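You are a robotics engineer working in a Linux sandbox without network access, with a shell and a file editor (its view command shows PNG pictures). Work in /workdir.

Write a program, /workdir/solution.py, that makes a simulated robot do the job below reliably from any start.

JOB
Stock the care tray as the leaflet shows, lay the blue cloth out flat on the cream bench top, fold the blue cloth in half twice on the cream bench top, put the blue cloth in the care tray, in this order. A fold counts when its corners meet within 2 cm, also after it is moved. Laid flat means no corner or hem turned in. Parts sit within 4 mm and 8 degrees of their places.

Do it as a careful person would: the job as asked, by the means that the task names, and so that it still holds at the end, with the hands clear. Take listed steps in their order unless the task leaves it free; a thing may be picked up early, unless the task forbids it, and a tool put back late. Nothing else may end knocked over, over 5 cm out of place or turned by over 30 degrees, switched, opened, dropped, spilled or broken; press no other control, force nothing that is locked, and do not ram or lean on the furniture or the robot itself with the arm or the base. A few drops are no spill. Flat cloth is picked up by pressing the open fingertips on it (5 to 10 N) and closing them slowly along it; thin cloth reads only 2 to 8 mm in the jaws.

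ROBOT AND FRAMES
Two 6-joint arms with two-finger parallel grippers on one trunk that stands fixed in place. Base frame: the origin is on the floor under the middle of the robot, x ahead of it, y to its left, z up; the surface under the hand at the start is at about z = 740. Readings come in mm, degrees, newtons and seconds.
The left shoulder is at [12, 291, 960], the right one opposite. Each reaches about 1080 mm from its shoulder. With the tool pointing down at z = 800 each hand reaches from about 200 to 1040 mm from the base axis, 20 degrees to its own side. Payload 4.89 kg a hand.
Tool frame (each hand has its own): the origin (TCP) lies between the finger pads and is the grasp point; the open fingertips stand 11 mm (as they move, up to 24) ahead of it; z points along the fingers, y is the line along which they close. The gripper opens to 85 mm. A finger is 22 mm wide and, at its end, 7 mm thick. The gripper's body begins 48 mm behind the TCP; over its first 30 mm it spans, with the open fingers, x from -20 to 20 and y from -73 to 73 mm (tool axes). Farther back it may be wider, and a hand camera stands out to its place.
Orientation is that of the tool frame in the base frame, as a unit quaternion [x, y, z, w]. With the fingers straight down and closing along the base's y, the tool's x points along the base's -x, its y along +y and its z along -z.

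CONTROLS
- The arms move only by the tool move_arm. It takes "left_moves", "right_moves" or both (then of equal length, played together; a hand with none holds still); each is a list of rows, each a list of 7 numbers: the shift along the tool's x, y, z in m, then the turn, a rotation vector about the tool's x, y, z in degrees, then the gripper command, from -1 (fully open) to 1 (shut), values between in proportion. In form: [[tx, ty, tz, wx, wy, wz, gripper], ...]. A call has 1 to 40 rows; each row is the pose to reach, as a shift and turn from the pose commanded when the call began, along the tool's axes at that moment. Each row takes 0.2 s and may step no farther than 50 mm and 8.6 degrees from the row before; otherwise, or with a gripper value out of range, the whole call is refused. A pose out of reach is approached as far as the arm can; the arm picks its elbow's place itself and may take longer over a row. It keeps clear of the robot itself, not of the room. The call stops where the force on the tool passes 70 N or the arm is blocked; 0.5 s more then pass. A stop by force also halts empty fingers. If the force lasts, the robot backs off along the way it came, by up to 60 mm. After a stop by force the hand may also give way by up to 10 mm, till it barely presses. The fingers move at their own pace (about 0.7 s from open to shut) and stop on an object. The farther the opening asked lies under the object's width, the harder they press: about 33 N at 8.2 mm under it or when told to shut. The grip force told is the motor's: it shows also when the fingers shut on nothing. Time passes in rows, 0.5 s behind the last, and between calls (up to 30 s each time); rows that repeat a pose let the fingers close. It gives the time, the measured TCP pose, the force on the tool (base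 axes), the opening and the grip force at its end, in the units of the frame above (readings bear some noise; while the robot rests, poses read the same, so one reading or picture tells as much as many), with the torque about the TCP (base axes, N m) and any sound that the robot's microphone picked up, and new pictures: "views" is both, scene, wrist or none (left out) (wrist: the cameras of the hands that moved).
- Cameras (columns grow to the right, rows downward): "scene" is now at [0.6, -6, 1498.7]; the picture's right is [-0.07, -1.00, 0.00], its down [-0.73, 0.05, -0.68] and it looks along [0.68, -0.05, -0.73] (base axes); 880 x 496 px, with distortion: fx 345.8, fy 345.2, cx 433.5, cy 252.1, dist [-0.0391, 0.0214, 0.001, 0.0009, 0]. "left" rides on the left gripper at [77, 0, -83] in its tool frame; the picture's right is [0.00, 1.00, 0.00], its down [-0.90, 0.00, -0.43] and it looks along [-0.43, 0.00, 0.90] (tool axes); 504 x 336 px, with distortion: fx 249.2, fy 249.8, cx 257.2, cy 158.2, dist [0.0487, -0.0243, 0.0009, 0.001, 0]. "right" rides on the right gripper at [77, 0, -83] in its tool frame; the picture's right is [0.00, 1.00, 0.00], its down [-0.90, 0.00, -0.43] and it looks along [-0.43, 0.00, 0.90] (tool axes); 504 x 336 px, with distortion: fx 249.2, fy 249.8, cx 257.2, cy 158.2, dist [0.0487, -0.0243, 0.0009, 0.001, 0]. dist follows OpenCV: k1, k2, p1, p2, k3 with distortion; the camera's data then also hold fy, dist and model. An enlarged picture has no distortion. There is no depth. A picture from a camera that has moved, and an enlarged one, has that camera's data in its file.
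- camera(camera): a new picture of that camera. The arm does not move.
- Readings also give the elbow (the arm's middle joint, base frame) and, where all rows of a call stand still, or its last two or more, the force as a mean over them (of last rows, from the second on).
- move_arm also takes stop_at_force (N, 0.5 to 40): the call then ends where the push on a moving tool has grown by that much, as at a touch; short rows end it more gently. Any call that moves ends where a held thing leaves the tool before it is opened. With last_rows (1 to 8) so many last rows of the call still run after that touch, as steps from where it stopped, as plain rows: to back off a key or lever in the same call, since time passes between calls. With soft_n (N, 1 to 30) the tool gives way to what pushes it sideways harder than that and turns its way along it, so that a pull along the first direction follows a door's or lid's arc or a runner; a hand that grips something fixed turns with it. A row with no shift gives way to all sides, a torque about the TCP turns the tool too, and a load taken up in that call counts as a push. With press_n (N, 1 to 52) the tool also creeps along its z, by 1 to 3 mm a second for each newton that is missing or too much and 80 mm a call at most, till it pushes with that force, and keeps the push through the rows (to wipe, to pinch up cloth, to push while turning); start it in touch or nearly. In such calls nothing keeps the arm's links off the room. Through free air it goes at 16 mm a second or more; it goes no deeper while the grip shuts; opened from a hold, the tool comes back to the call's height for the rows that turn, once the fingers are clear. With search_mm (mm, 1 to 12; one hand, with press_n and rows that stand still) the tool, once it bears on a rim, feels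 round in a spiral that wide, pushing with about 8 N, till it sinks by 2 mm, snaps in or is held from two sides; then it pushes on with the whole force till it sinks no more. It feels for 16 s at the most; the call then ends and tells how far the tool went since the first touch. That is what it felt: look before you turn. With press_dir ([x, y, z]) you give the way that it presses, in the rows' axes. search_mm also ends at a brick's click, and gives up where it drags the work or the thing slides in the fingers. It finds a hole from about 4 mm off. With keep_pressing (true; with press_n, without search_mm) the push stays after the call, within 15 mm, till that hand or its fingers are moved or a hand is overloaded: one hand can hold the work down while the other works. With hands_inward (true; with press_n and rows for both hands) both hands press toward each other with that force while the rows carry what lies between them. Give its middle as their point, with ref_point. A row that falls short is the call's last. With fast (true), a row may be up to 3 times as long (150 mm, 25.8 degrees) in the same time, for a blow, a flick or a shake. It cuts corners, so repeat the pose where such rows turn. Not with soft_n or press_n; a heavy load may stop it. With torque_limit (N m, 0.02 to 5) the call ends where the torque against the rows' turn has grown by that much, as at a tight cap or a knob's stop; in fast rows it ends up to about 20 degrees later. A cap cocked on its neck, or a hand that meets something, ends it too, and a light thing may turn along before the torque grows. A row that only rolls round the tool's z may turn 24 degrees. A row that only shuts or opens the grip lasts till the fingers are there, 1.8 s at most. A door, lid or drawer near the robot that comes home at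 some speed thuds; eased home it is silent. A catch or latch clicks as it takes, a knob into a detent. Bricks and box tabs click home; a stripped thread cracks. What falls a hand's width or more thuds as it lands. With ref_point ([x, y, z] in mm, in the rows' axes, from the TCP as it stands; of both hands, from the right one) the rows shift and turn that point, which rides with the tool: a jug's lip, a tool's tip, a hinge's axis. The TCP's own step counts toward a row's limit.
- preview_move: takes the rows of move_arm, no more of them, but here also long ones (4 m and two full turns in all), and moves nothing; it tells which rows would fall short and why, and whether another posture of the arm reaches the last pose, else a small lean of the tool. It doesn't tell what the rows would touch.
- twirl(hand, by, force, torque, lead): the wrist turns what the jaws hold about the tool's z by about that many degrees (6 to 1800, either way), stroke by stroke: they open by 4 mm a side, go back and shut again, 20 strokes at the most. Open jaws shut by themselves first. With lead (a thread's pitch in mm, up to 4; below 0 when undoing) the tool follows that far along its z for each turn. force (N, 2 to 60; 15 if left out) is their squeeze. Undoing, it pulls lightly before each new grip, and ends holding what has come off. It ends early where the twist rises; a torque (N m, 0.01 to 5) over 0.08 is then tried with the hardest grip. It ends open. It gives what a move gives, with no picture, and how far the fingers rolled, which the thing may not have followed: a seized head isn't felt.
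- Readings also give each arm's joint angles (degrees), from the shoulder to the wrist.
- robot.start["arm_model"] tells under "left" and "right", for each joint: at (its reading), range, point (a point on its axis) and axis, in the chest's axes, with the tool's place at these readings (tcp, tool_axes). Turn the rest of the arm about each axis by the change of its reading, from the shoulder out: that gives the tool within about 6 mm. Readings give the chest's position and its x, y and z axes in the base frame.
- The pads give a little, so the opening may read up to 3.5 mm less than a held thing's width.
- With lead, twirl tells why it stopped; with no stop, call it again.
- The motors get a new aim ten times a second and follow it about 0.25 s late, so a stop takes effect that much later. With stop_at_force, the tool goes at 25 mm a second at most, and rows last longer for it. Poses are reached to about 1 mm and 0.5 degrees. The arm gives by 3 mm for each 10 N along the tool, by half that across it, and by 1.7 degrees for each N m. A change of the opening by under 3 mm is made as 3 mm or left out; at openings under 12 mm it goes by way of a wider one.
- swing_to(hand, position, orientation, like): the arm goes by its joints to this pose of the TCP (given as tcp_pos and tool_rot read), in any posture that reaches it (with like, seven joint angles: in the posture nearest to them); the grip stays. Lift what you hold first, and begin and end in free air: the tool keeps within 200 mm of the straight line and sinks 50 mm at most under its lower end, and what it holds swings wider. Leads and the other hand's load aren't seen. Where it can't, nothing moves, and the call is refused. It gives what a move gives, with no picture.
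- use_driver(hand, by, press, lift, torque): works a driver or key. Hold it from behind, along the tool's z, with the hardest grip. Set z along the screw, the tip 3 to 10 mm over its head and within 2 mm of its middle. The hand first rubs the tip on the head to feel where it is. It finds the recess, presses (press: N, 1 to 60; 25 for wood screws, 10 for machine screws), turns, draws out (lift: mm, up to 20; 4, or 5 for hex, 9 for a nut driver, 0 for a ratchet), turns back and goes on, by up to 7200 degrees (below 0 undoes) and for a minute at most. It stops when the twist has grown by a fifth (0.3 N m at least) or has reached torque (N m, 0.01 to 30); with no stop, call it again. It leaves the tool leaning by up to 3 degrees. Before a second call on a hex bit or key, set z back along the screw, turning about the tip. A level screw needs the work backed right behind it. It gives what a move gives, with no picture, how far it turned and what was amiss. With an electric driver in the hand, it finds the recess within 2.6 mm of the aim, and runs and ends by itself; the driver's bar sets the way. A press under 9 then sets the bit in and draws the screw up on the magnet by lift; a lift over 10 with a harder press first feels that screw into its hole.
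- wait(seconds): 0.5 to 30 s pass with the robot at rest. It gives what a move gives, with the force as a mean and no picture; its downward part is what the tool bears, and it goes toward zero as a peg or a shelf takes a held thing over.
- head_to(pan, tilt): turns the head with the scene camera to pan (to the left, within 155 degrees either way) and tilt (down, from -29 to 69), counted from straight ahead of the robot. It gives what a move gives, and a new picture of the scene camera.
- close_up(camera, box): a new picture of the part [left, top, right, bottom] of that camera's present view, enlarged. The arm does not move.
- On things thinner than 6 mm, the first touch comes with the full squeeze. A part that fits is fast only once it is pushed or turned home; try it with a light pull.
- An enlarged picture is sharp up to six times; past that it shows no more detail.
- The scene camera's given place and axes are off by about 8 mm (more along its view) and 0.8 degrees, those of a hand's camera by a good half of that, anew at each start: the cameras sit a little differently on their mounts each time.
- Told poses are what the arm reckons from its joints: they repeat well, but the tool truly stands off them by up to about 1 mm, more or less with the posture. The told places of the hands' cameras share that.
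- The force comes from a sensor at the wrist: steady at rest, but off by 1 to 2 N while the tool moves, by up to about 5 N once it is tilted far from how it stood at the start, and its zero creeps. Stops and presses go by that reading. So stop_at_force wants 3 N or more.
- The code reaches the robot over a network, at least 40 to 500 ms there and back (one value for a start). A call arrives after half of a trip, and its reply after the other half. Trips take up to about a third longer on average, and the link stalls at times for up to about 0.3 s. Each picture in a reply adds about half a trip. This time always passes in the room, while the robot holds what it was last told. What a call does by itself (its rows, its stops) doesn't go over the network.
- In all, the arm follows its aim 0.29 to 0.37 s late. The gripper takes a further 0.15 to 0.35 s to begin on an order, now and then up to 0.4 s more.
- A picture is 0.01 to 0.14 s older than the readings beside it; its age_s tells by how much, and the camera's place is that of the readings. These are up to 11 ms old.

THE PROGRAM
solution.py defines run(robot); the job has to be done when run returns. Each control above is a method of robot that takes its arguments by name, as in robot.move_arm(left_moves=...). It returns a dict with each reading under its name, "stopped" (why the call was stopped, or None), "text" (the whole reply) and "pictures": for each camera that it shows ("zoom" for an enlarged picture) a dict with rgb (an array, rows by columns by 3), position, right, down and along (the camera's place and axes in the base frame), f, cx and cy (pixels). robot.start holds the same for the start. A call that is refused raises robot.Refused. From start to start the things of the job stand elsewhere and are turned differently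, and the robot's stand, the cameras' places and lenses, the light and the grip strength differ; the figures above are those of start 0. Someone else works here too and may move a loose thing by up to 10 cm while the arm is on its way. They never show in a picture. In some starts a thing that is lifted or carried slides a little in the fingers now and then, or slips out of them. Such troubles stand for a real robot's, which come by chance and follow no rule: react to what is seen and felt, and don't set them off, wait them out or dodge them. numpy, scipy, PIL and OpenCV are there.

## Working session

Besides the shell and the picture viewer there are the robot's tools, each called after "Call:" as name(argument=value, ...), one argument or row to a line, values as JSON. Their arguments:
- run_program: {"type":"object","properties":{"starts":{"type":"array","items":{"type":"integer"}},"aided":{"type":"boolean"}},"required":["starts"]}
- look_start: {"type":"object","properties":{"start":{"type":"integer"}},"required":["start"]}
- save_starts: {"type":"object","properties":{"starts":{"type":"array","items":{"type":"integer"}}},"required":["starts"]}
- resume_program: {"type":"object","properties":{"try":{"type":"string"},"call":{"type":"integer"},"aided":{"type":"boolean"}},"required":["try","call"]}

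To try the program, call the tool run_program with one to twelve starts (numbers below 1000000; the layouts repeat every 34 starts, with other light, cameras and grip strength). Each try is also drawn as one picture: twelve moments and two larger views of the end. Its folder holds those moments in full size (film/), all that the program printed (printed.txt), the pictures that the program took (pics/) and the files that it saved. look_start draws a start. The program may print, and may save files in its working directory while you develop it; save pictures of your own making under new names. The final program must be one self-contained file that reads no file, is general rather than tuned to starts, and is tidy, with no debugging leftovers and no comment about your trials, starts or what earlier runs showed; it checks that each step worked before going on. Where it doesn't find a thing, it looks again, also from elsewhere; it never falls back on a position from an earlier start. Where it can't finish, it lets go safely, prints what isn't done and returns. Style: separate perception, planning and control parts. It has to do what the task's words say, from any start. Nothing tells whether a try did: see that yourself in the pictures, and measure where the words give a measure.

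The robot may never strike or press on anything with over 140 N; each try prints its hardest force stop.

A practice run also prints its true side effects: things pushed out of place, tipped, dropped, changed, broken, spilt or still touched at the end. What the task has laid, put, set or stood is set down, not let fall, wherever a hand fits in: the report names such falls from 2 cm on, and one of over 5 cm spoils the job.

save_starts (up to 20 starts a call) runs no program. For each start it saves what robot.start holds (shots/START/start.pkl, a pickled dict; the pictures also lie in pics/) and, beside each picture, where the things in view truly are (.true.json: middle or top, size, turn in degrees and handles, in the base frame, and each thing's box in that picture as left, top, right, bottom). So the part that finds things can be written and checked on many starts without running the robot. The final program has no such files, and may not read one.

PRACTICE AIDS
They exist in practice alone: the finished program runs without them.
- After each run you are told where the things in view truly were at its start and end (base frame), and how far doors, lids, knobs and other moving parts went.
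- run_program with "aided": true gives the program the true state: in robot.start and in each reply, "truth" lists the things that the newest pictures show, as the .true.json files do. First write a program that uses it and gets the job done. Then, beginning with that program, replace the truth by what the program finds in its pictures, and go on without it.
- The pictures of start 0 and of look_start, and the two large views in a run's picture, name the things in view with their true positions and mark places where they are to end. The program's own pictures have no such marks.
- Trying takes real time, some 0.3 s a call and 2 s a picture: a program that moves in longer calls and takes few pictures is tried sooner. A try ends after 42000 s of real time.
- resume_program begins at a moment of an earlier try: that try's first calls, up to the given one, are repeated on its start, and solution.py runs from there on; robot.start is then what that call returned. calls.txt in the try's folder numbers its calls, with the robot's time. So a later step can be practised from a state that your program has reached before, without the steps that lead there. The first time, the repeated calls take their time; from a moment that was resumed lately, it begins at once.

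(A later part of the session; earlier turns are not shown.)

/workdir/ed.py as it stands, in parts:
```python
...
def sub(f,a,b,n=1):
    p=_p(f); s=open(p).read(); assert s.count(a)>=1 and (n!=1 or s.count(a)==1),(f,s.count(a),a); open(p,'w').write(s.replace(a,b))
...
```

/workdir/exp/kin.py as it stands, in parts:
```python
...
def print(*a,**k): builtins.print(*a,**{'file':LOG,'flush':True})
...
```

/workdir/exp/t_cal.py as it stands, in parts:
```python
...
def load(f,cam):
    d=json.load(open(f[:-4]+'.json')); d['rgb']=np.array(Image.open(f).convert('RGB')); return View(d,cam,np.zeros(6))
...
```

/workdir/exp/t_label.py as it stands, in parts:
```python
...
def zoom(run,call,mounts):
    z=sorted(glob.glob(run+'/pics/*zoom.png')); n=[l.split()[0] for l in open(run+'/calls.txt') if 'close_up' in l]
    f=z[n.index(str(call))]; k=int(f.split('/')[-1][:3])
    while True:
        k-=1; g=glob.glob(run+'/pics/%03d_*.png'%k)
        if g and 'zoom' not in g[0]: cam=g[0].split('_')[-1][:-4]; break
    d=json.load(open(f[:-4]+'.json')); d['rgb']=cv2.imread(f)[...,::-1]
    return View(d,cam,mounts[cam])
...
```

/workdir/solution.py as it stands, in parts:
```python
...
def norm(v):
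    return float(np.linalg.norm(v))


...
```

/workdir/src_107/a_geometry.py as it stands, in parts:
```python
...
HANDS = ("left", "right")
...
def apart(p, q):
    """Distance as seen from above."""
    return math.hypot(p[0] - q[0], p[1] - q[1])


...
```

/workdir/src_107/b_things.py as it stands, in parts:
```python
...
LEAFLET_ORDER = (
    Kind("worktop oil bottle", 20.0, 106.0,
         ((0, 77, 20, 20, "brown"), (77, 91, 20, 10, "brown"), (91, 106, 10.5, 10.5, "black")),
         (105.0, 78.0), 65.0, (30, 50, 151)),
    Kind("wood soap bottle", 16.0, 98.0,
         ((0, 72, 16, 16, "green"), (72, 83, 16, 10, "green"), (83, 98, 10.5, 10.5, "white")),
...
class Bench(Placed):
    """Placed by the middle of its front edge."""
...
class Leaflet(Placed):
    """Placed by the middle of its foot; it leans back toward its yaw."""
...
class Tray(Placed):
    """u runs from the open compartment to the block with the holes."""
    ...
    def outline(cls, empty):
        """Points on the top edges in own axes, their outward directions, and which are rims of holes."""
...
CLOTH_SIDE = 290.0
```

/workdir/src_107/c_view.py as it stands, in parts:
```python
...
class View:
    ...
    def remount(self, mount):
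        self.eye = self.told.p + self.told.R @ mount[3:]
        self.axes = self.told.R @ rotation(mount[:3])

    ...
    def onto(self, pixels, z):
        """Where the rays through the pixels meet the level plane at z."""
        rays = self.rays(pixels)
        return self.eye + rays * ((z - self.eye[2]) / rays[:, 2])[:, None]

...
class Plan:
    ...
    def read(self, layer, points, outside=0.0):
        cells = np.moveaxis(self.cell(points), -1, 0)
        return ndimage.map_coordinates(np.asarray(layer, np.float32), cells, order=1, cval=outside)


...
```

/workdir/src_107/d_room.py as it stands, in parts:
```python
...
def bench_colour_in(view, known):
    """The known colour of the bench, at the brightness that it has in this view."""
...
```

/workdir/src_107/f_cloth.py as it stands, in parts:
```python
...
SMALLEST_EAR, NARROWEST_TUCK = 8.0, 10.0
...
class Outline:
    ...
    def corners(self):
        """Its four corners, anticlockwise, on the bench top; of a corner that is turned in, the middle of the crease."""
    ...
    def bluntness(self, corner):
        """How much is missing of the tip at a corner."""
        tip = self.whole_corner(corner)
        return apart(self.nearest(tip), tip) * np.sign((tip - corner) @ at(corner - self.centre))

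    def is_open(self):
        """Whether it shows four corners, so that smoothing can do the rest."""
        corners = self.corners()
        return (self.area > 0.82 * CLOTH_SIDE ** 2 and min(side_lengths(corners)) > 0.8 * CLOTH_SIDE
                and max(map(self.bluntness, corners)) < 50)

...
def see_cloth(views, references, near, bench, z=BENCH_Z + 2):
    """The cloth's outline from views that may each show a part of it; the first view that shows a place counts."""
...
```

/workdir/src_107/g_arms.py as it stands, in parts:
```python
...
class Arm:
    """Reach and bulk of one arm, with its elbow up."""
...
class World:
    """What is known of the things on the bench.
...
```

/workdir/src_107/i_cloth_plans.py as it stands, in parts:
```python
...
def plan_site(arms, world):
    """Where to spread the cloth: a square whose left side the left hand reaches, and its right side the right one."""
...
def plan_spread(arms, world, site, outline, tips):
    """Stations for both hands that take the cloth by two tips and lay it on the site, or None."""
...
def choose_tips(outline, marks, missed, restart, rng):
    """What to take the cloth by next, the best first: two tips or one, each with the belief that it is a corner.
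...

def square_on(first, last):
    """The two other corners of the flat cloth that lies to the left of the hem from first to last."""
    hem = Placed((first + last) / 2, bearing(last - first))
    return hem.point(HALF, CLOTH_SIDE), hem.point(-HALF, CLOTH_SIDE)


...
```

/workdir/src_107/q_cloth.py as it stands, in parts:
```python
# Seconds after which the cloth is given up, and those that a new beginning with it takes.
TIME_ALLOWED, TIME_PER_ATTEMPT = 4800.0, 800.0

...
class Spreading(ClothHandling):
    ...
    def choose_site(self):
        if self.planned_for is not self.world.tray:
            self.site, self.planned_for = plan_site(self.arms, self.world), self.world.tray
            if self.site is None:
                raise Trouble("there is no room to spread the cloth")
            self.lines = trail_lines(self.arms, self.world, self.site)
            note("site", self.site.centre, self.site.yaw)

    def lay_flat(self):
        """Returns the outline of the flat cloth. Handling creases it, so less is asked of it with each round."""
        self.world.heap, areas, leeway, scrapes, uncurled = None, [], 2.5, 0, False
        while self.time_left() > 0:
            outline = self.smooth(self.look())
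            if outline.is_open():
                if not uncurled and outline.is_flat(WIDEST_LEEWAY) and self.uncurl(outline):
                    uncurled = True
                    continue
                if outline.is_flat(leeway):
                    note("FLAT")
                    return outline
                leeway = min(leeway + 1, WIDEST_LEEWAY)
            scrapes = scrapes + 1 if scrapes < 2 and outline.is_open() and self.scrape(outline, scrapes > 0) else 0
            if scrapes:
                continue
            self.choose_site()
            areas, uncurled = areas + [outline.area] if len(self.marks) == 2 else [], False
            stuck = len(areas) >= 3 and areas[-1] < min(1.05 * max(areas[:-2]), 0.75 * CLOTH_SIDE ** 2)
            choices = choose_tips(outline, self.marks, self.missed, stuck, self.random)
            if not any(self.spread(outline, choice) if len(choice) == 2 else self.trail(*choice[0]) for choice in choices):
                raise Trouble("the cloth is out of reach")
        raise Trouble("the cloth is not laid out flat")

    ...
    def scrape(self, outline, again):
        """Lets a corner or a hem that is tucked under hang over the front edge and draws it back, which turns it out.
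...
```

View /workdir/v/b.png

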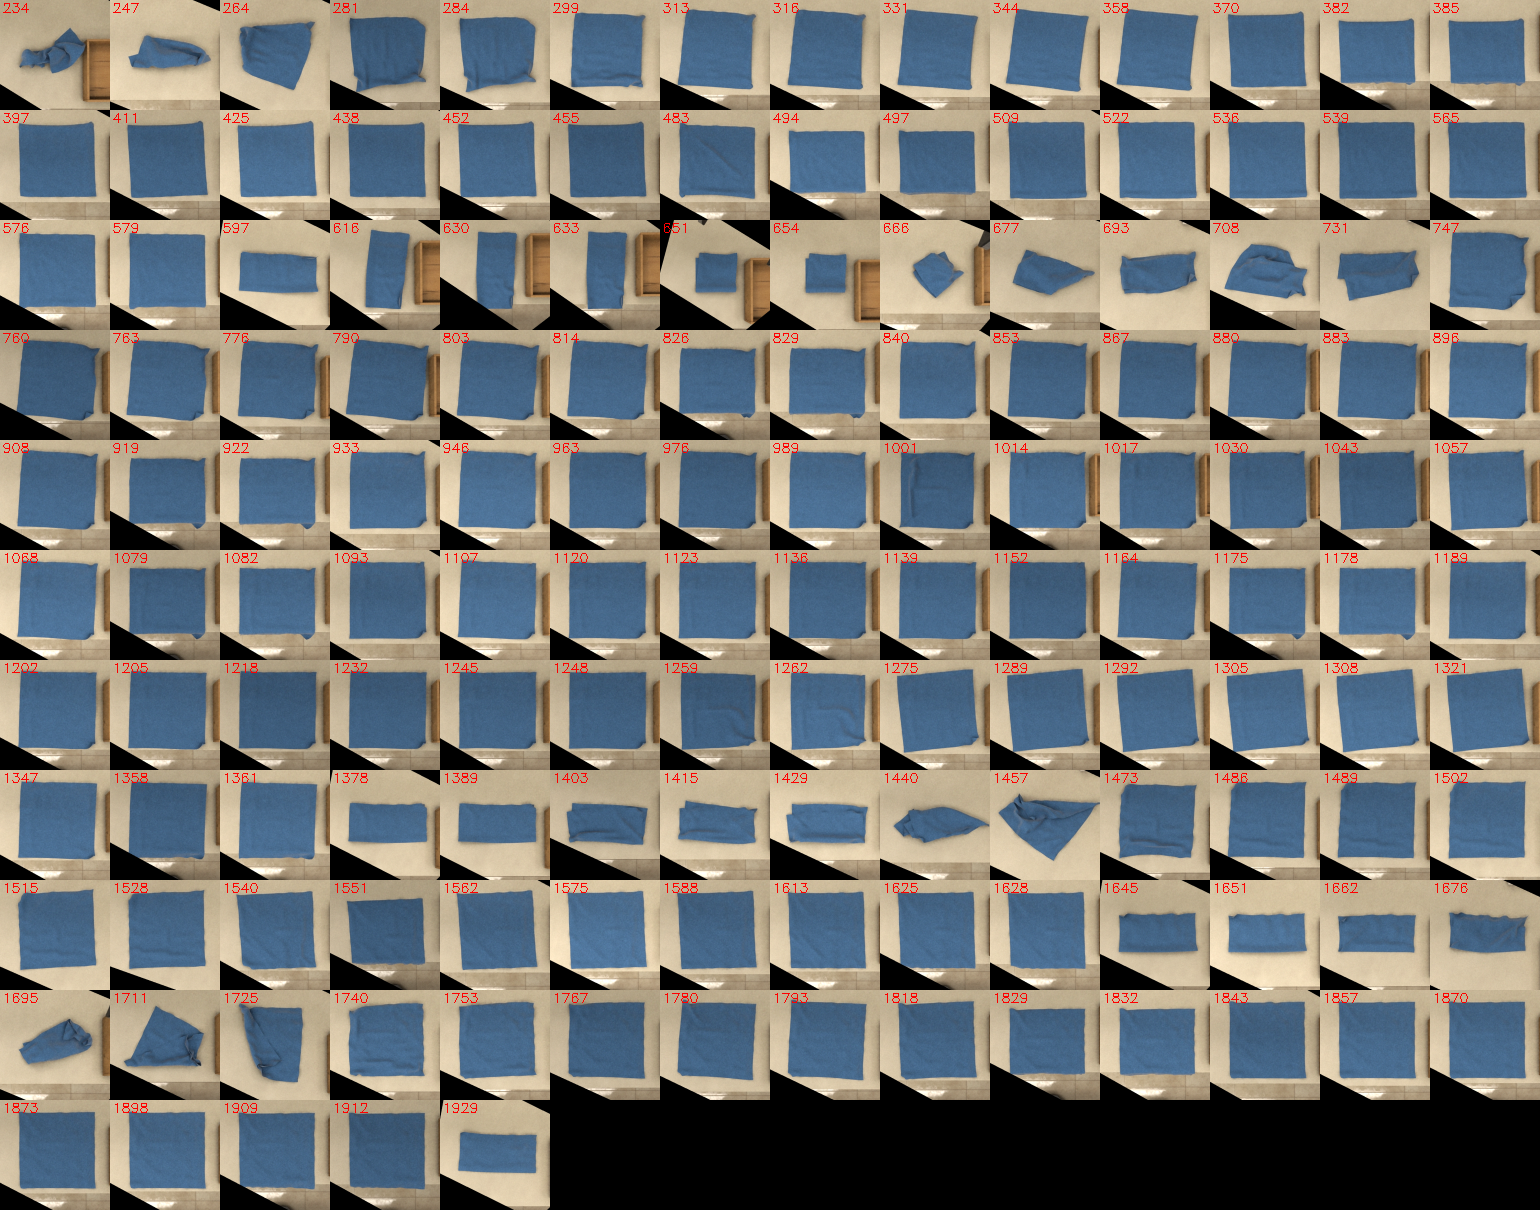

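View /workdir/v/c.png

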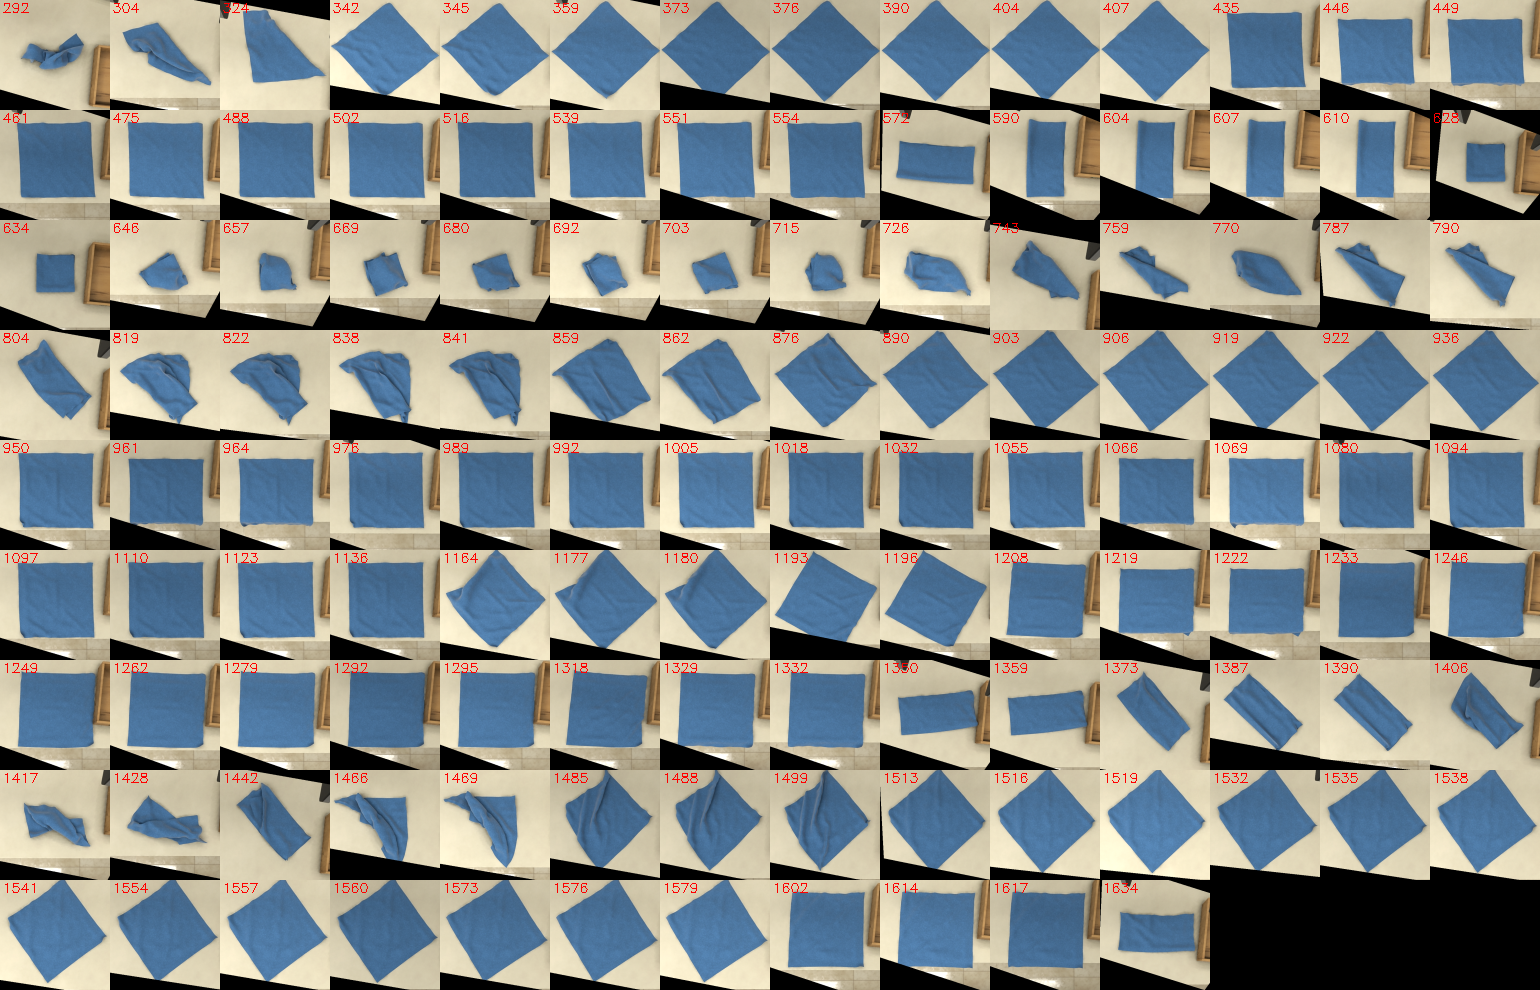

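```bash
cd /workdir && cat > e1.py <<'E'
from ed import *
sub('src/q_cloth.py','''            scrapes = scrapes + 1 if scrapes < 2 and outline.is_open() and self.scrape(outline, scrapes > 0) else 0
            if scrapes:
                continue
            self.choose_site()
            areas, uncurled = areas + [outline.area] if len(self.marks) == 2 else [], False
            stuck = len(areas) >= 3 and areas[-1] < min(1.05 * max(areas[:-2]), 0.75 * CLOTH_SIDE ** 2)
            choices = choose_tips(outline, self.marks, self.missed, stuck, self.random)
''','''                if scrapes < 2 and self.scrape(outline, scrapes > 0):
                    scrapes += 1
                    continue
            self.choose_site()
            areas = areas + [outline.area] if len(self.marks) == 2 else []
            stuck = len(areas) >= 3 and areas[-1] < min(1.05 * max(areas[:-2]), 0.75 * CLOTH_SIDE ** 2)
            choices = choose_tips(outline, self.marks, self.missed, stuck, self.random)
            if scrapes == 2 and outline.is_open():
                choices = crease_first(outline, choices)
            scrapes, uncurled = 0, False
''')
sub('src/q_cloth.py','4800.0, 800.0','7200.0, 800.0')
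sub('src/i_cloth_plans.py','''def square_on(''','''def crease_first(outline, choices):
    """The choices, led by those that take a corner which stays turned in: only a pinch bends its crease anew."""
    corner = max(outline.corners(), key=outline.bluntness)
    if outline.bluntness(corner) < SMALLEST_EAR:
        return choices
    return sorted(choices, key=lambda choice: all(apart(tip.point, corner) > 40 for tip, _ in choice))


def square_on(''')
E
python3 e1.py; grep -n "def lay_flat" -A32 src/q_cloth.py
cat > exp/t_crease.py <<'E'
import sys,pickle; __name__='m'
exec(open('/workdir/exp/t_cal.py').read())
for s,ns in ((168,(833,1080,1321,1569,1811)),(166,(989,1248)),(161,(1136,))):
    RUN='runs/107_start%d'%s; m,refs,pl,st,_=pickle.load(open(RUN+'/cal.pkl','rb'))
    w=World(); w.bench,w.tray,w.leaflet=Bench(*pl[0]),Tray(*pl[1]),Leaflet(*pl[2]); w.stocked=list(LEAFLET_ORDER); arms={h:Arm(h,st) for h in HANDS}; site=plan_site(arms,w)
    for n in ns:
        v=load(RUN+'/pics/%d_zoom.png'%n,'left'); v.remount(m['left']); o=see_cloth([v],[bench_colour_in(v,refs['left'])],v.onto(v.size/2,740)[0],w.bench)
        c=max(o.corners(),key=o.bluntness); ch=crease_first(o,choose_tips(o,[],[],False,np.random.default_rng(0)))
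        print(s,n,o.is_open(),'ear %.0f'%o.bluntness(c),[([round(apart(t.point,c)) for t,_ in k],len(k)==2 and bool(plan_spread(arms,w,site,o,[t for t,_ in k]))) for k in ch[:5]])
E
```

```text
158:    def lay_flat(self):
159-        """Returns the outline of the flat cloth. Handling creases it, so less is asked of it with each round."""
160-        self.world.heap, areas, leeway, scrapes, uncurled = None, [], 2.5, 0, False
161-        while self.time_left() > 0:
162-            outline = self.smooth(self.look())
163-            if outline.is_open():
164-                if not uncurled and outline.is_flat(WIDEST_LEEWAY) and self.uncurl(outline):
165-                    uncurled = True
166-                    continue
167-                if outline.is_flat(leeway):
168-                    note("FLAT")
169-                    return outline
170-                leeway = min(leeway + 1, WIDEST_LEEWAY)
171-                if scrapes < 2 and self.scrape(outline, scrapes > 0):
172-                    scrapes += 1
173-                    continue
174-            self.choose_site()
175-            areas = areas + [outline.area] if len(self.marks) == 2 else []
176-            stuck = len(areas) >= 3 and areas[-1] < min(1.05 * max(areas[:-2]), 0.75 * CLOTH_SIDE ** 2)
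177-            choices = choose_tips(outline, self.marks, self.missed, stuck, self.random)
178-            if scrapes == 2 and outline.is_open():
179-                choices = crease_first(outline, choices)
180-            scrapes, uncurled = 0, False
181-            if not any(self.spread(outline, choice) if len(choice) == 2 else self.trail(*choice[0]) for choice in choices):
182-                raise Trouble("the cloth is out of reach")
183-        raise Trouble("the cloth is not laid out flat")
184-
185-    def smooth(self, outline):
186-        """Draws the corners of an open cloth outward till it is flat. Returns its outline."""
187-        done = []
188-        while len(done) < 4 and outline.is_open():
189-            corners = outline.corners()
190-            if outline.is_flat() and not any(unsmoothed(corners, done)):
```

Call:
save_starts(
  starts=[161,166,168],
)

```text
shots/161: start.pkl, pics/000_scene.true.json, pics/000_right.true.json, pics/000_left.true.json
shots/166: start.pkl, pics/000_scene.true.json, pics/000_right.true.json, pics/000_left.true.json
shots/168: start.pkl, pics/000_scene.true.json, pics/000_right.true.json, pics/000_left.true.json
```

```bash
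cd /workdir && for s in 161 166 168; do python3 exp/mk_cal.py 107_start$s & done; wait; python3 exp/t_crease.py; python3 final.py use; diff final/solution_107.py solution.py
```

```text
[ 624.  -238.4  740. ] 270.51945792704714 [ 479.6 -101.   740. ]
[ 718.8 -109.8  740. ] 264.4961923453703 [529.2  50.  740. ]
[ 631.2 -137.5  740. ] 273.7888512292587 [482.  -3. 740.]
168 833 True ear 19 [([18, 276], False), ([22, 282], True), ([18, 282], True), ([22, 276], False), ([18], False)]
168 1080 True ear 22 [([19, 280], True), ([22, 283], True), ([19, 283], True), ([22, 280], True), ([19], False)]
168 1321 True ear 20 [([18, 282], True), ([21, 284], True), ([18, 284], True), ([21, 282], True), ([18], False)]
168 1569 True ear 21 [([21, 283], True), ([19, 278], True), ([19, 283], True), ([21, 278], True), ([19], False)]
168 1811 True ear 22 [([19, 278], True), ([22, 281], True), ([19, 281], True), ([22, 278], True), ([19], False)]
166 989 True ear 18 [([13, 285], True), ([13, 277], True), ([13], False), ([12], False), ([391, 285], True)]
166 1248 True ear 18 [([17, 282], True), ([17, 282], True), ([20, 282], True), ([20, 282], True), ([17], False)]
161 1136 True ear 12 [([286, 6], True), ([281, 6], True), ([6], False), ([9], False), ([281, 400], True)]
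unused globals []
hole undefined {'BLOCK_TOP'} unused set()
3217 lines; over 130: 0
1778a1779,1786
> def crease_first(outline, choices):
>     """The choices, led by those that take a corner which stays turned in: only a pinch bends its crease anew."""
>     corner = max(outline.corners(), key=outline.bluntness)
>     if outline.bluntness(corner) < SMALLEST_EAR:
>         return choices
>     return sorted(choices, key=lambda choice: all(apart(tip.point, corner) > 40 for tip, _ in choice))
> 
> 
2683c2691
< TIME_ALLOWED, TIME_PER_ATTEMPT = 4800.0, 800.0
---
> TIME_ALLOWED, TIME_PER_ATTEMPT = 7200.0, 800.0
2842,2844c2850,2852
<             scrapes = scrapes + 1 if scrapes < 2 and outline.is_open() and self.scrape(outline, scrapes > 0) else 0
<             if scrapes:
<                 continue
---
>                 if scrapes < 2 and self.scrape(outline, scrapes > 0):
>                     scrapes += 1
>                     continue
2846c2854
<             areas, uncurled = areas + [outline.area] if len(self.marks) == 2 else [], False
---
>             areas = areas + [outline.area] if len(self.marks) == 2 else []
2848a2857,2859
>             if scrapes == 2 and outline.is_open():
>                 choices = crease_first(outline, choices)
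>             scrapes, uncurled = 0, False
```

Call:
run_program(
  starts=[169,170,171,172,173,174,175,176,177,178,179,180],
)

```text
start 169: the program ran to its end; ended at 1098 s after 551 calls; force stops 0; side effects: none; picture: runs/109_start169/film.png
truly, at the start (base frame, mm): care tray middle [628.0, -159.0, 760.0], turned -89.0 degrees; worktop oil bottle middle [840.0, -249.0, 793.0], turned -178.0 degrees; wood soap bottle middle [844.0, -173.0, 789.0], turned 121.0 degrees; beeswax jar middle [649.0, -440.0, 766.0], turned -82.0 degrees; touch-up stick middle [924.0, -396.0, 775.0], turned 78.0 degrees; touch-up pen middle [915.0, -101.0, 776.0], turned -80.0 degrees; blue cloth middle [719.0, 216.0, 758.0], its own corners [[705.0, 331.0, 741.0], [697.0, 222.0, 741.0], [805.0, 92.0, 743.0], [654.0, 248.0, 741.0]], 28% lying open; cream bench top top [880.0, 0.0, 740.0], turned -90.0 degrees; care tray top [627.0, -113.0, 746.0], turned -89.0 degrees
truly, at the end (base frame, mm): care tray middle [628.0, -159.0, 760.0], turned -89.0 degrees; worktop oil bottle middle [708.0, -263.0, 799.0], turned -89.0 degrees; wood soap bottle middle [656.0, -264.0, 795.0], turned -88.0 degrees; beeswax jar middle [599.0, -265.0, 772.0], turned -89.0 degrees; touch-up stick middle [541.0, -240.0, 781.0], turned 58.0 degrees; touch-up pen middle [544.0, -293.0, 782.0], turned -50.0 degrees; blue cloth middle [619.0, -104.0, 749.0], its own corners [[556.0, -179.0, 747.0], [564.0, -178.0, 754.0], [560.0, -187.0, 751.0], [557.0, -179.0, 748.0]], 26% lying open; cream bench top top [880.0, 0.0, 740.0], turned -90.0 degrees; care tray top [627.0, -113.0, 746.0], turned -89.0 degrees
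Done: the tray is stocked, and the cloth lies folded in it.

start 170: the program ran to its end; ended at 781 s after 452 calls; force stops 0; side effects: none; picture: runs/109_start170/film.png
truly, at the start (base frame, mm): care tray middle [657.0, -251.0, 760.0], turned -94.0 degrees; worktop oil bottle middle [721.0, -503.0, 793.0], turned 64.0 degrees; wood soap bottle middle [524.0, -538.0, 789.0], turned -122.0 degrees; beeswax jar middle [616.0, -499.0, 766.0], turned 174.0 degrees; touch-up stick middle [866.0, -278.0, 775.0], turned 145.0 degrees; touch-up pen middle [886.0, -156.0, 776.0], turned -83.0 degrees; blue cloth middle [673.0, 76.0, 758.0], its own corners [[610.0, 171.0, 741.0], [649.0, 75.0, 741.0], [789.0, 17.0, 741.0], [631.0, 71.0, 782.0]], 20% lying open; cream bench top top [880.0, -100.0, 740.0], turned -90.0 degrees; care tray top [661.0, -205.0, 746.0], turned -94.0 degrees
truly, at the end (base frame, mm): care tray middle [657.0, -251.0, 760.0], turned -94.0 degrees; worktop oil bottle middle [727.0, -361.0, 799.0], turned -94.0 degrees; wood soap bottle middle [675.0, -358.0, 795.0], turned -95.0 degrees; beeswax jar middle [618.0, -353.0, 772.0], turned -94.0 degrees; touch-up stick middle [564.0, -323.0, 781.0], turned 115.0 degrees; touch-up pen middle [561.0, -375.0, 782.0], turned -63.0 degrees; blue cloth middle [654.0, -209.0, 749.0], its own corners [[576.0, -268.0, 751.0], [583.0, -275.0, 749.0], [577.0, -273.0, 749.0], [576.0, -269.0, 747.0]], 26% lying open; cream bench top top [880.0, -100.0, 740.0], turned -90.0 degrees; care tray top [661.0, -205.0, 746.0], turned -94.0 degrees
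Done: the tray is stocked, and the cloth lies folded in it.

start 171: the program ran to its end; ended at 805 s after 490 calls; force stops 0; side effects: none; picture: runs/109_start171/film.png
truly, at the start (base frame, mm): care tray middle [660.0, -220.0, 760.0], turned -90.0 degrees; worktop oil bottle middle [702.0, -525.0, 793.0], turned -90.0 degrees; wood soap bottle middle [539.0, -427.0, 789.0], turned -2.0 degrees; beeswax jar middle [885.0, -216.0, 766.0], turned -69.0 degrees; touch-up stick middle [895.0, -307.0, 775.0], turned -139.0 degrees; touch-up pen middle [897.0, -132.0, 776.0], turned -73.0 degrees; blue cloth middle [661.0, 143.0, 757.0], its own corners [[657.0, 269.0, 741.0], [666.0, 164.0, 740.0], [752.0, 32.0, 741.0], [601.0, 159.0, 741.0]], 26% lying open; cream bench top top [880.0, -50.0, 740.0], turned -90.0 degrees; care tray top [660.0, -174.0, 746.0], turned -90.0 degrees
truly, at the end (base frame, mm): care tray middle [660.0, -220.0, 760.0], turned -90.0 degrees; worktop oil bottle middle [738.0, -325.0, 799.0], turned -91.0 degrees; wood soap bottle middle [685.0, -325.0, 795.0], turned -82.0 degrees; beeswax jar middle [629.0, -325.0, 772.0], turned -90.0 degrees; touch-up stick middle [573.0, -299.0, 781.0], turned -169.0 degrees; touch-up pen middle [573.0, -351.0, 782.0], turned -50.0 degrees; blue cloth middle [655.0, -176.0, 749.0], its own corners [[588.0, -243.0, 760.0], [587.0, -246.0, 750.0], [586.0, -249.0, 747.0], [584.0, -246.0, 747.0]], 27% lying open; cream bench top top [880.0, -50.0, 740.0], turned -90.0 degrees; care tray top [660.0, -174.0, 746.0], turned -90.0 degrees
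Done: the tray is stocked, and the cloth lies folded in it.

start 172: the program ran to its end; ended at 1952 s after 869 calls; force stops 0; side effects: none; picture: runs/109_start172/film.png
truly, at the start (base frame, mm): care tray middle [654.0, -105.0, 760.0], turned -93.0 degrees; worktop oil bottle middle [717.0, -393.0, 793.0], turned -23.0 degrees; wood soap bottle middle [629.0, -412.0, 789.0], turned -64.0 degrees; beeswax jar middle [867.0, -240.0, 766.0], turned -28.0 degrees; touch-up stick middle [845.0, 21.0, 775.0], turned -83.0 degrees; touch-up pen middle [809.0, 86.0, 776.0], turned -92.0 degrees; blue cloth middle [702.0, 305.0, 757.0], its own corners [[629.0, 402.0, 741.0], [664.0, 311.0, 743.0], [813.0, 267.0, 741.0], [689.0, 310.0, 780.0]], 19% lying open; cream bench top top [880.0, 100.0, 740.0], turned -90.0 degrees; care tray top [657.0, -59.0, 746.0], turned -93.0 degrees
truly, at the end (base frame, mm): care tray middle [654.0, -105.0, 760.0], turned -93.0 degrees; worktop oil bottle middle [728.0, -214.0, 799.0], turned -91.0 degrees; wood soap bottle middle [675.0, -211.0, 795.0], turned -94.0 degrees; beeswax jar middle [619.0, -208.0, 772.0], turned -93.0 degrees; touch-up stick middle [564.0, -180.0, 781.0], turned -132.0 degrees; touch-up pen middle [561.0, -231.0, 782.0], turned 178.0 degrees; blue cloth middle [649.0, -58.0, 750.0], its own corners [[583.0, -132.0, 747.0], [583.0, -127.0, 755.0], [575.0, -121.0, 752.0], [577.0, -117.0, 755.0]], 26% lying open; cream bench top top [880.0, 100.0, 740.0], turned -90.0 degrees; care tray top [657.0, -59.0, 746.0], turned -93.0 degrees
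Beginning again with the cloth: the corners of the second fold do not meet.
Done: the tray is stocked, and the cloth lies folded in it.

start 173: the program ran to its end; ended at 920 s after 505 calls; force stops 0; side effects: none; picture: runs/109_start173/film.png
truly, at the start (base frame, mm): care tray middle [660.0, 20.0, 760.0], turned -84.0 degrees; worktop oil bottle middle [848.0, -160.0, 793.0], turned 93.0 degrees; wood soap bottle middle [830.0, -77.0, 789.0], turned -95.0 degrees; beeswax jar middle [670.0, -195.0, 766.0], turned 24.0 degrees; touch-up stick middle [783.0, -199.0, 775.0], turned -11.0 degrees; touch-up pen middle [814.0, 35.0, 776.0], turned -77.0 degrees; blue cloth middle [683.0, 417.0, 759.0], its own corners [[677.0, 545.0, 744.0], [655.0, 428.0, 741.0], [767.0, 329.0, 741.0], [648.0, 416.0, 785.0]], 19% lying open; cream bench top top [880.0, 200.0, 740.0], turned -90.0 degrees; care tray top [655.0, 66.0, 746.0], turned -84.0 degrees
truly, at the end (base frame, mm): care tray middle [660.0, 20.0, 760.0], turned -84.0 degrees; worktop oil bottle middle [748.0, -75.0, 799.0], turned -83.0 degrees; wood soap bottle middle [697.0, -81.0, 795.0], turned -86.0 degrees; beeswax jar middle [640.0, -87.0, 772.0], turned -85.0 degrees; touch-up stick middle [582.0, -67.0, 781.0], turned -41.0 degrees; touch-up pen middle [587.0, -119.0, 782.0], turned -56.0 degrees; blue cloth middle [648.0, 67.0, 749.0], its own corners [[588.0, -11.0, 751.0], [589.0, -12.0, 748.0], [589.0, -12.0, 747.0], [587.0, -5.0, 747.0]], 26% lying open; cream bench top top [880.0, 200.0, 740.0], turned -90.0 degrees; care tray top [655.0, 66.0, 746.0], turned -84.0 degrees
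Done: the tray is stocked, and the cloth lies folded in it.

start 174: the program ran to its end; ended at 684 s after 440 calls; force stops 0; side effects: none; picture: runs/109_start174/film.png
truly, at the start (base frame, mm): care tray middle [640.0, -70.0, 760.0], turned -96.0 degrees; worktop oil bottle middle [858.0, -146.0, 793.0], turned -87.0 degrees; wood soap bottle middle [714.0, -287.0, 789.0], turned 97.0 degrees; beeswax jar middle [537.0, -362.0, 766.0], turned 64.0 degrees; touch-up stick middle [835.0, 27.0, 775.0], turned -139.0 degrees; touch-up pen middle [859.0, -16.0, 776.0], turned -117.0 degrees; blue cloth middle [676.0, 261.0, 756.0], its own corners [[654.0, 382.0, 745.0], [667.0, 281.0, 740.0], [799.0, 201.0, 749.0], [592.0, 263.0, 741.0]], 28% lying open; cream bench top top [880.0, 100.0, 740.0], turned -90.0 degrees; care tray top [645.0, -25.0, 746.0], turned -96.0 degrees
truly, at the end (base frame, mm): care tray middle [640.0, -70.0, 760.0], turned -96.0 degrees; worktop oil bottle middle [707.0, -183.0, 799.0], turned -97.0 degrees; wood soap bottle middle [655.0, -177.0, 795.0], turned -95.0 degrees; beeswax jar middle [598.0, -172.0, 772.0], turned -96.0 degrees; touch-up stick middle [546.0, -140.0, 781.0], turned -159.0 degrees; touch-up pen middle [541.0, -192.0, 782.0], turned -107.0 degrees; blue cloth middle [641.0, -23.0, 749.0], its own corners [[568.0, -89.0, 754.0], [572.0, -90.0, 753.0], [567.0, -92.0, 753.0], [567.0, -89.0, 747.0]], 26% lying open; cream bench top top [880.0, 100.0, 740.0], turned -90.0 degrees; care tray top [645.0, -25.0, 746.0], turned -96.0 degrees
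Done: the tray is stocked, and the cloth lies folded in it.

start 175: the program ran to its end; ended at 940 s after 566 calls; force stops 0; side effects: none; picture: runs/109_start175/film.png
truly, at the start (base frame, mm): care tray middle [641.0, -109.0, 760.0], turned 94.0 degrees; worktop oil bottle middle [837.0, -325.0, 793.0], turned 130.0 degrees; wood soap bottle middle [842.0, -204.0, 789.0], turned 120.0 degrees; beeswax jar middle [608.0, -475.0, 766.0], turned 176.0 degrees; touch-up stick middle [728.0, -374.0, 775.0], turned 6.0 degrees; touch-up pen middle [857.0, 44.0, 776.0], turned -121.0 degrees; blue cloth middle [648.0, 223.0, 760.0], its own corners [[657.0, 346.0, 743.0], [670.0, 245.0, 741.0], [715.0, 98.0, 741.0], [623.0, 270.0, 785.0]], 20% lying open; cream bench top top [880.0, 50.0, 740.0], turned -90.0 degrees; care tray top [644.0, -155.0, 746.0], turned 94.0 degrees
truly, at the end (base frame, mm): care tray middle [641.0, -109.0, 760.0], turned 94.0 degrees; worktop oil bottle middle [556.0, -9.0, 799.0], turned 92.0 degrees; wood soap bottle middle [608.0, -6.0, 795.0], turned 94.0 degrees; beeswax jar middle [666.0, -2.0, 772.0], turned 95.0 degrees; touch-up stick middle [722.0, -24.0, 781.0], turned -14.0 degrees; touch-up pen middle [720.0, 28.0, 782.0], turned 135.0 degrees; blue cloth middle [640.0, -153.0, 750.0], its own corners [[571.0, -222.0, 747.0], [586.0, -225.0, 759.0], [576.0, -230.0, 755.0], [571.0, -221.0, 748.0]], 26% lying open; cream bench top top [880.0, 50.0, 740.0], turned -90.0 degrees; care tray top [644.0, -155.0, 746.0], turned 94.0 degrees
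Done: the tray is stocked, and the cloth lies folded in it.

start 176: the program ran to its end; ended at 799 s after 493 calls; force stops 0; side effects: none; picture: runs/109_start176/film.png
truly, at the start (base frame, mm): care tray middle [684.0, -161.0, 760.0], turned -91.0 degrees; worktop oil bottle middle [868.0, -190.0, 793.0], turned -43.0 degrees; wood soap bottle middle [795.0, -368.0, 789.0], turned -171.0 degrees; beeswax jar middle [632.0, -370.0, 766.0], turned -156.0 degrees; touch-up stick middle [781.0, -466.0, 775.0], turned -48.0 degrees; touch-up pen middle [936.0, -128.0, 776.0], turned -121.0 degrees; blue cloth middle [698.0, 179.0, 756.0], its own corners [[686.0, 300.0, 743.0], [708.0, 211.0, 741.0], [780.0, 74.0, 741.0], [709.0, 237.0, 779.0]], 24% lying open; cream bench top top [930.0, 0.0, 740.0], turned -90.0 degrees; care tray top [684.0, -115.0, 746.0], turned -91.0 degrees
truly, at the end (base frame, mm): care tray middle [684.0, -161.0, 760.0], turned -91.0 degrees; worktop oil bottle middle [760.0, -266.0, 799.0], turned -91.0 degrees; wood soap bottle middle [708.0, -266.0, 795.0], turned -91.0 degrees; beeswax jar middle [650.0, -265.0, 772.0], turned -90.0 degrees; touch-up stick middle [596.0, -239.0, 781.0], turned -68.0 degrees; touch-up pen middle [595.0, -291.0, 782.0], turned -95.0 degrees; blue cloth middle [681.0, -112.0, 749.0], its own corners [[606.0, -180.0, 750.0], [618.0, -177.0, 754.0], [611.0, -187.0, 752.0], [607.0, -177.0, 750.0]], 26% lying open; cream bench top top [930.0, 0.0, 740.0], turned -90.0 degrees; care tray top [684.0, -115.0, 746.0], turned -91.0 degrees
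Done: the tray is stocked, and the cloth lies folded in it.

start 177: the program ran to its end; ended at 721 s after 437 calls; force stops 0; side effects: none; picture: runs/109_start177/film.png
truly, at the start (base frame, mm): care tray middle [670.0, -243.0, 760.0], turned -86.0 degrees; worktop oil bottle middle [684.0, -526.0, 793.0], turned 28.0 degrees; wood soap bottle middle [839.0, -501.0, 789.0], turned 20.0 degrees; beeswax jar middle [863.0, -422.0, 766.0], turned 20.0 degrees; touch-up stick middle [657.0, -445.0, 775.0], turned 121.0 degrees; touch-up pen middle [848.0, -135.0, 776.0], turned -67.0 degrees; blue cloth middle [777.0, 96.0, 757.0], its own corners [[780.0, 212.0, 741.0], [757.0, 107.0, 741.0], [841.0, -46.0, 754.0], [720.0, 149.0, 745.0]], 27% lying open; cream bench top top [930.0, -100.0, 740.0], turned -90.0 degrees; care tray top [667.0, -197.0, 746.0], turned -86.0 degrees
truly, at the end (base frame, mm): care tray middle [670.0, -243.0, 760.0], turned -86.0 degrees; worktop oil bottle middle [755.0, -343.0, 799.0], turned -86.0 degrees; wood soap bottle middle [703.0, -346.0, 795.0], turned -86.0 degrees; beeswax jar middle [646.0, -350.0, 772.0], turned -83.0 degrees; touch-up stick middle [588.0, -328.0, 781.0], turned 112.0 degrees; touch-up pen middle [593.0, -380.0, 782.0], turned -37.0 degrees; blue cloth middle [662.0, -198.0, 749.0], its own corners [[592.0, -270.0, 748.0], [605.0, -271.0, 753.0], [599.0, -279.0, 749.0], [593.0, -269.0, 749.0]], 27% lying open; cream bench top top [930.0, -100.0, 740.0], turned -90.0 degrees; care tray top [667.0, -197.0, 746.0], turned -86.0 degrees
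Done: the tray is stocked, and the cloth lies folded in it.

start 178: the program ran to its end; ended at 1728 s after 886 calls; force stops 0; side effects: none; picture: runs/109_start178/film.png
truly, at the start (base frame, mm): care tray middle [705.0, -209.0, 760.0], turned -91.0 degrees; worktop oil bottle middle [980.0, -276.0, 793.0], turned 104.0 degrees; wood soap bottle middle [703.0, -453.0, 789.0], turned 131.0 degrees; beeswax jar middle [976.0, -390.0, 766.0], turned 145.0 degrees; touch-up stick middle [781.0, -522.0, 775.0], turned 49.0 degrees; touch-up pen middle [955.0, -92.0, 776.0], turned -64.0 degrees; blue cloth middle [778.0, 158.0, 757.0], its own corners [[722.0, 262.0, 741.0], [740.0, 161.0, 744.0], [865.0, 63.0, 741.0], [850.0, 199.0, 741.0]], 26% lying open; cream bench top top [930.0, -50.0, 740.0], turned -90.0 degrees; care tray top [705.0, -163.0, 746.0], turned -91.0 degrees
truly, at the end (base frame, mm): care tray middle [705.0, -209.0, 760.0], turned -91.0 degrees; worktop oil bottle middle [781.0, -316.0, 799.0], turned -92.0 degrees; wood soap bottle middle [729.0, -314.0, 795.0], turned -91.0 degrees; beeswax jar middle [672.0, -313.0, 772.0], turned -91.0 degrees; touch-up stick middle [617.0, -287.0, 781.0], turned 38.0 degrees; touch-up pen middle [616.0, -339.0, 782.0], turned -34.0 degrees; blue cloth middle [700.0, -162.0, 749.0], its own corners [[628.0, -232.0, 750.0], [631.0, -232.0, 751.0], [629.0, -223.0, 751.0], [629.0, -234.0, 747.0]], 25% lying open; cream bench top top [930.0, -50.0, 740.0], turned -90.0 degrees; care tray top [705.0, -163.0, 746.0], turned -91.0 degrees
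Beginning again with the cloth: it does not lie folded in the tray.
Done: the tray is stocked, and the cloth lies folded in it.

start 179: the program ran to its end; ended at 875 s after 532 calls; force stops 0; side effects: none; picture: runs/109_start179/film.png
truly, at the start (base frame, mm): care tray middle [716.0, -127.0, 760.0], turned -86.0 degrees; worktop oil bottle middle [756.0, -405.0, 793.0], turned 25.0 degrees; wood soap bottle middle [544.0, -279.0, 789.0], turned -43.0 degrees; beeswax jar middle [635.0, -345.0, 766.0], turned -157.0 degrees; touch-up stick middle [893.0, -286.0, 775.0], turned -159.0 degrees; touch-up pen middle [864.0, -69.0, 776.0], turned -113.0 degrees; blue cloth middle [673.0, 205.0, 757.0], its own corners [[634.0, 320.0, 744.0], [645.0, 221.0, 742.0], [776.0, 131.0, 741.0], [610.0, 175.0, 741.0]], 23% lying open; cream bench top top [930.0, 50.0, 740.0], turned -90.0 degrees; care tray top [713.0, -81.0, 746.0], turned -86.0 degrees
truly, at the end (base frame, mm): care tray middle [716.0, -127.0, 760.0], turned -86.0 degrees; worktop oil bottle middle [801.0, -225.0, 799.0], turned -85.0 degrees; wood soap bottle middle [749.0, -230.0, 795.0], turned -87.0 degrees; beeswax jar middle [692.0, -233.0, 772.0], turned -86.0 degrees; touch-up stick middle [635.0, -212.0, 781.0], turned -178.0 degrees; touch-up pen middle [638.0, -263.0, 782.0], turned -83.0 degrees; blue cloth middle [709.0, -79.0, 749.0], its own corners [[645.0, -159.0, 750.0], [645.0, -150.0, 748.0], [643.0, -156.0, 748.0], [652.0, -152.0, 760.0]], 27% lying open; cream bench top top [930.0, 50.0, 740.0], turned -90.0 degrees; care tray top [713.0, -81.0, 746.0], turned -86.0 degrees
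Done: the tray is stocked, and the cloth lies folded in it.

start 180: the program ran to its end; ended at 1256 s after 726 calls; force stops 0; side effects: none; picture: runs/109_start180/film.png
truly, at the start (base frame, mm): care tray middle [647.0, -115.0, 760.0], turned -86.0 degrees; worktop oil bottle middle [798.0, -370.0, 793.0], turned -179.0 degrees; wood soap bottle middle [849.0, -128.0, 789.0], turned 134.0 degrees; beeswax jar middle [635.0, -391.0, 766.0], turned -161.0 degrees; touch-up stick middle [869.0, -188.0, 775.0], turned -147.0 degrees; touch-up pen middle [809.0, -35.0, 776.0], turned -96.0 degrees; blue cloth middle [681.0, 215.0, 757.0], its own corners [[636.0, 325.0, 741.0], [649.0, 232.0, 746.0], [786.0, 138.0, 741.0], [610.0, 160.0, 741.0]], 25% lying open; cream bench top top [880.0, 50.0, 740.0], turned -90.0 degrees; care tray top [644.0, -70.0, 746.0], turned -86.0 degrees
truly, at the end (base frame, mm): care tray middle [647.0, -115.0, 760.0], turned -86.0 degrees; worktop oil bottle middle [732.0, -215.0, 799.0], turned -86.0 degrees; wood soap bottle middle [680.0, -218.0, 795.0], turned -86.0 degrees; beeswax jar middle [624.0, -222.0, 772.0], turned -86.0 degrees; touch-up stick middle [566.0, -201.0, 781.0], turned -177.0 degrees; touch-up pen middle [569.0, -251.0, 782.0], turned -76.0 degrees; blue cloth middle [635.0, -70.0, 749.0], its own corners [[572.0, -136.0, 766.0], [567.0, -143.0, 747.0], [570.0, -142.0, 753.0], [576.0, -146.0, 753.0]], 25% lying open; cream bench top top [880.0, 50.0, 740.0], turned -90.0 degrees; care tray top [644.0, -70.0, 746.0], turned -86.0 degrees
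Beginning again with the cloth: a layer of it hangs loose.
Done: the tray is stocked, and the cloth lies folded in it.
```

```bash
cd /workdir && rm -rf src_109 && cp -r src src_109 && cp solution.py final/solution_109.py && cat > exp/t_109.py <<'E'
import numpy as np
D={169:([628,-159,-89],[[708,-263,-89],[656,-264,-88],[599,-265,-89],[541,-240],[544,-293]],[[556,-179,747],[564,-178,754],[560,-187,751],[557,-179,748]]),
170:([657,-251,-94],[[727,-361,-94],[675,-358,-95],[618,-353,-94],[564,-323],[561,-375]],[[576,-268,751],[583,-275,749],[577,-273,749],[576,-269,747]]),
171:([660,-220,-90],[[738,-325,-91],[685,-325,-82],[629,-325,-90],[573,-299],[573,-351]],[[588,-243,760],[587,-246,750],[586,-249,747],[584,-246,747]]),
172:([654,-105,-93],[[728,-214,-91],[675,-211,-94],[619,-208,-93],[564,-180],[561,-231]],[[583,-132,747],[583,-127,755],[575,-121,752],[577,-117,755]]),
173:([660,20,-84],[[748,-75,-83],[697,-81,-86],[640,-87,-85],[582,-67],[587,-119]],[[588,-11,751],[589,-12,748],[589,-12,747],[587,-5,747]]),
174:([640,-70,-96],[[707,-183,-97],[655,-177,-95],[598,-172,-96],[546,-140],[541,-192]],[[568,-89,754],[572,-90,753],[567,-92,753],[567,-89,747]]),
175:([641,-109,94],[[556,-9,92],[608,-6,94],[666,-2,95],[722,-24],[720,28]],[[571,-222,747],[586,-225,759],[576,-230,755],[571,-221,748]]),
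176:([684,-161,-91],[[760,-266,-91],[708,-266,-91],[650,-265,-90],[596,-239],[595,-291]],[[606,-180,750],[618,-177,754],[611,-187,752],[607,-177,750]]),
177:([670,-243,-86],[[755,-343,-86],[703,-346,-86],[646,-350,-83],[588,-328],[593,-380]],[[592,-270,748],[605,-271,753],[599,-279,749],[593,-269,749]]),
178:([705,-209,-91],[[781,-316,-92],[729,-314,-91],[672,-313,-91],[617,-287],[616,-339]],[[628,-232,750],[631,-232,751],[629,-223,751],[629,-234,747]]),
179:([716,-127,-86],[[801,-225,-85],[749,-230,-87],[692,-233,-86],[635,-212],[638,-263]],[[645,-159,750],[645,-150,748],[643,-156,748],[652,-152,760]]),
180:([647,-115,-86],[[732,-215,-86],[680,-218,-86],[624,-222,-86],[566,-201],[569,-251]],[[572,-136,766],[567,-143,747],[570,-142,753],[576,-146,753]])}
L={}
for s,(t,I,C) in D.items():
    a=np.radians(t[2]); R=np.array([[np.cos(a),np.sin(a)],[-np.sin(a),np.cos(a)]]); L[s]=np.array([R@(np.array(i[:2])-t[:2]) for i in I])
M=np.median(list(L.values()),0)
for s,(t,I,C) in D.items():
    C=np.array(C,float); G=C[:,None]-C; print(s,'corner gap %.1f (level %.1f)'%(np.linalg.norm(G,axis=2).max(),np.linalg.norm(G[...,:2],axis=2).max()),'| part offset %.1f'%np.linalg.norm(L[s]-M,axis=1).max(),'| yaw',max(abs(i[2]-t[2]) for i in I[:3]))
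E
python3 exp/t_109.py; python3 - <<'E'
import glob,cv2,numpy as np
ims=[]
def get(r,k):
    fs=sorted(glob.glob(r+'/pics/*zoom.png'),key=lambda f:int(f.split('/')[-1].split('_')[0])); im=cv2.resize(cv2.imread(fs[k]),(300,208)); cv2.putText(im,r[-3:],(4,20),0,0.7,(0,0,255),2); return im
R=sorted(glob.glob('/workdir/runs/109_*')); ims=[get(r,-2) for r in R]+[get(R[i],-1) for i in (3,6,11)]
cv2.imwrite('/workdir/v/a.png',np.vstack([np.hstack(ims[i:i+5]) for i in (0,5,10)]))
E
```

```text
169 corner gap 10.7 (level 9.8) | part offset 1.7 | yaw 1
170 corner gap 10.1 (level 9.9) | part offset 1.4 | yaw 1
171 corner gap 14.5 (level 6.3) | part offset 0.8 | yaw 8
172 corner gap 18.0 (level 16.2) | part offset 1.8 | yaw 2
173 corner gap 7.3 (level 7.3) | part offset 1.5 | yaw 2
174 corner gap 7.9 (level 5.4) | part offset 1.3 | yaw 1
175 corner gap 19.4 (level 15.5) | part offset 1.5 | yaw 2
176 corner gap 13.0 (level 12.4) | part offset 1.5 | yaw 1
177 corner gap 14.0 (level 13.0) | part offset 1.0 | yaw 3
178 corner gap 11.7 (level 11.0) | part offset 0.5 | yaw 1
179 corner gap 15.5 (level 9.9) | part offset 1.5 | yaw 1
180 corner gap 20.9 (level 10.8) | part offset 1.0 | yaw 0
```

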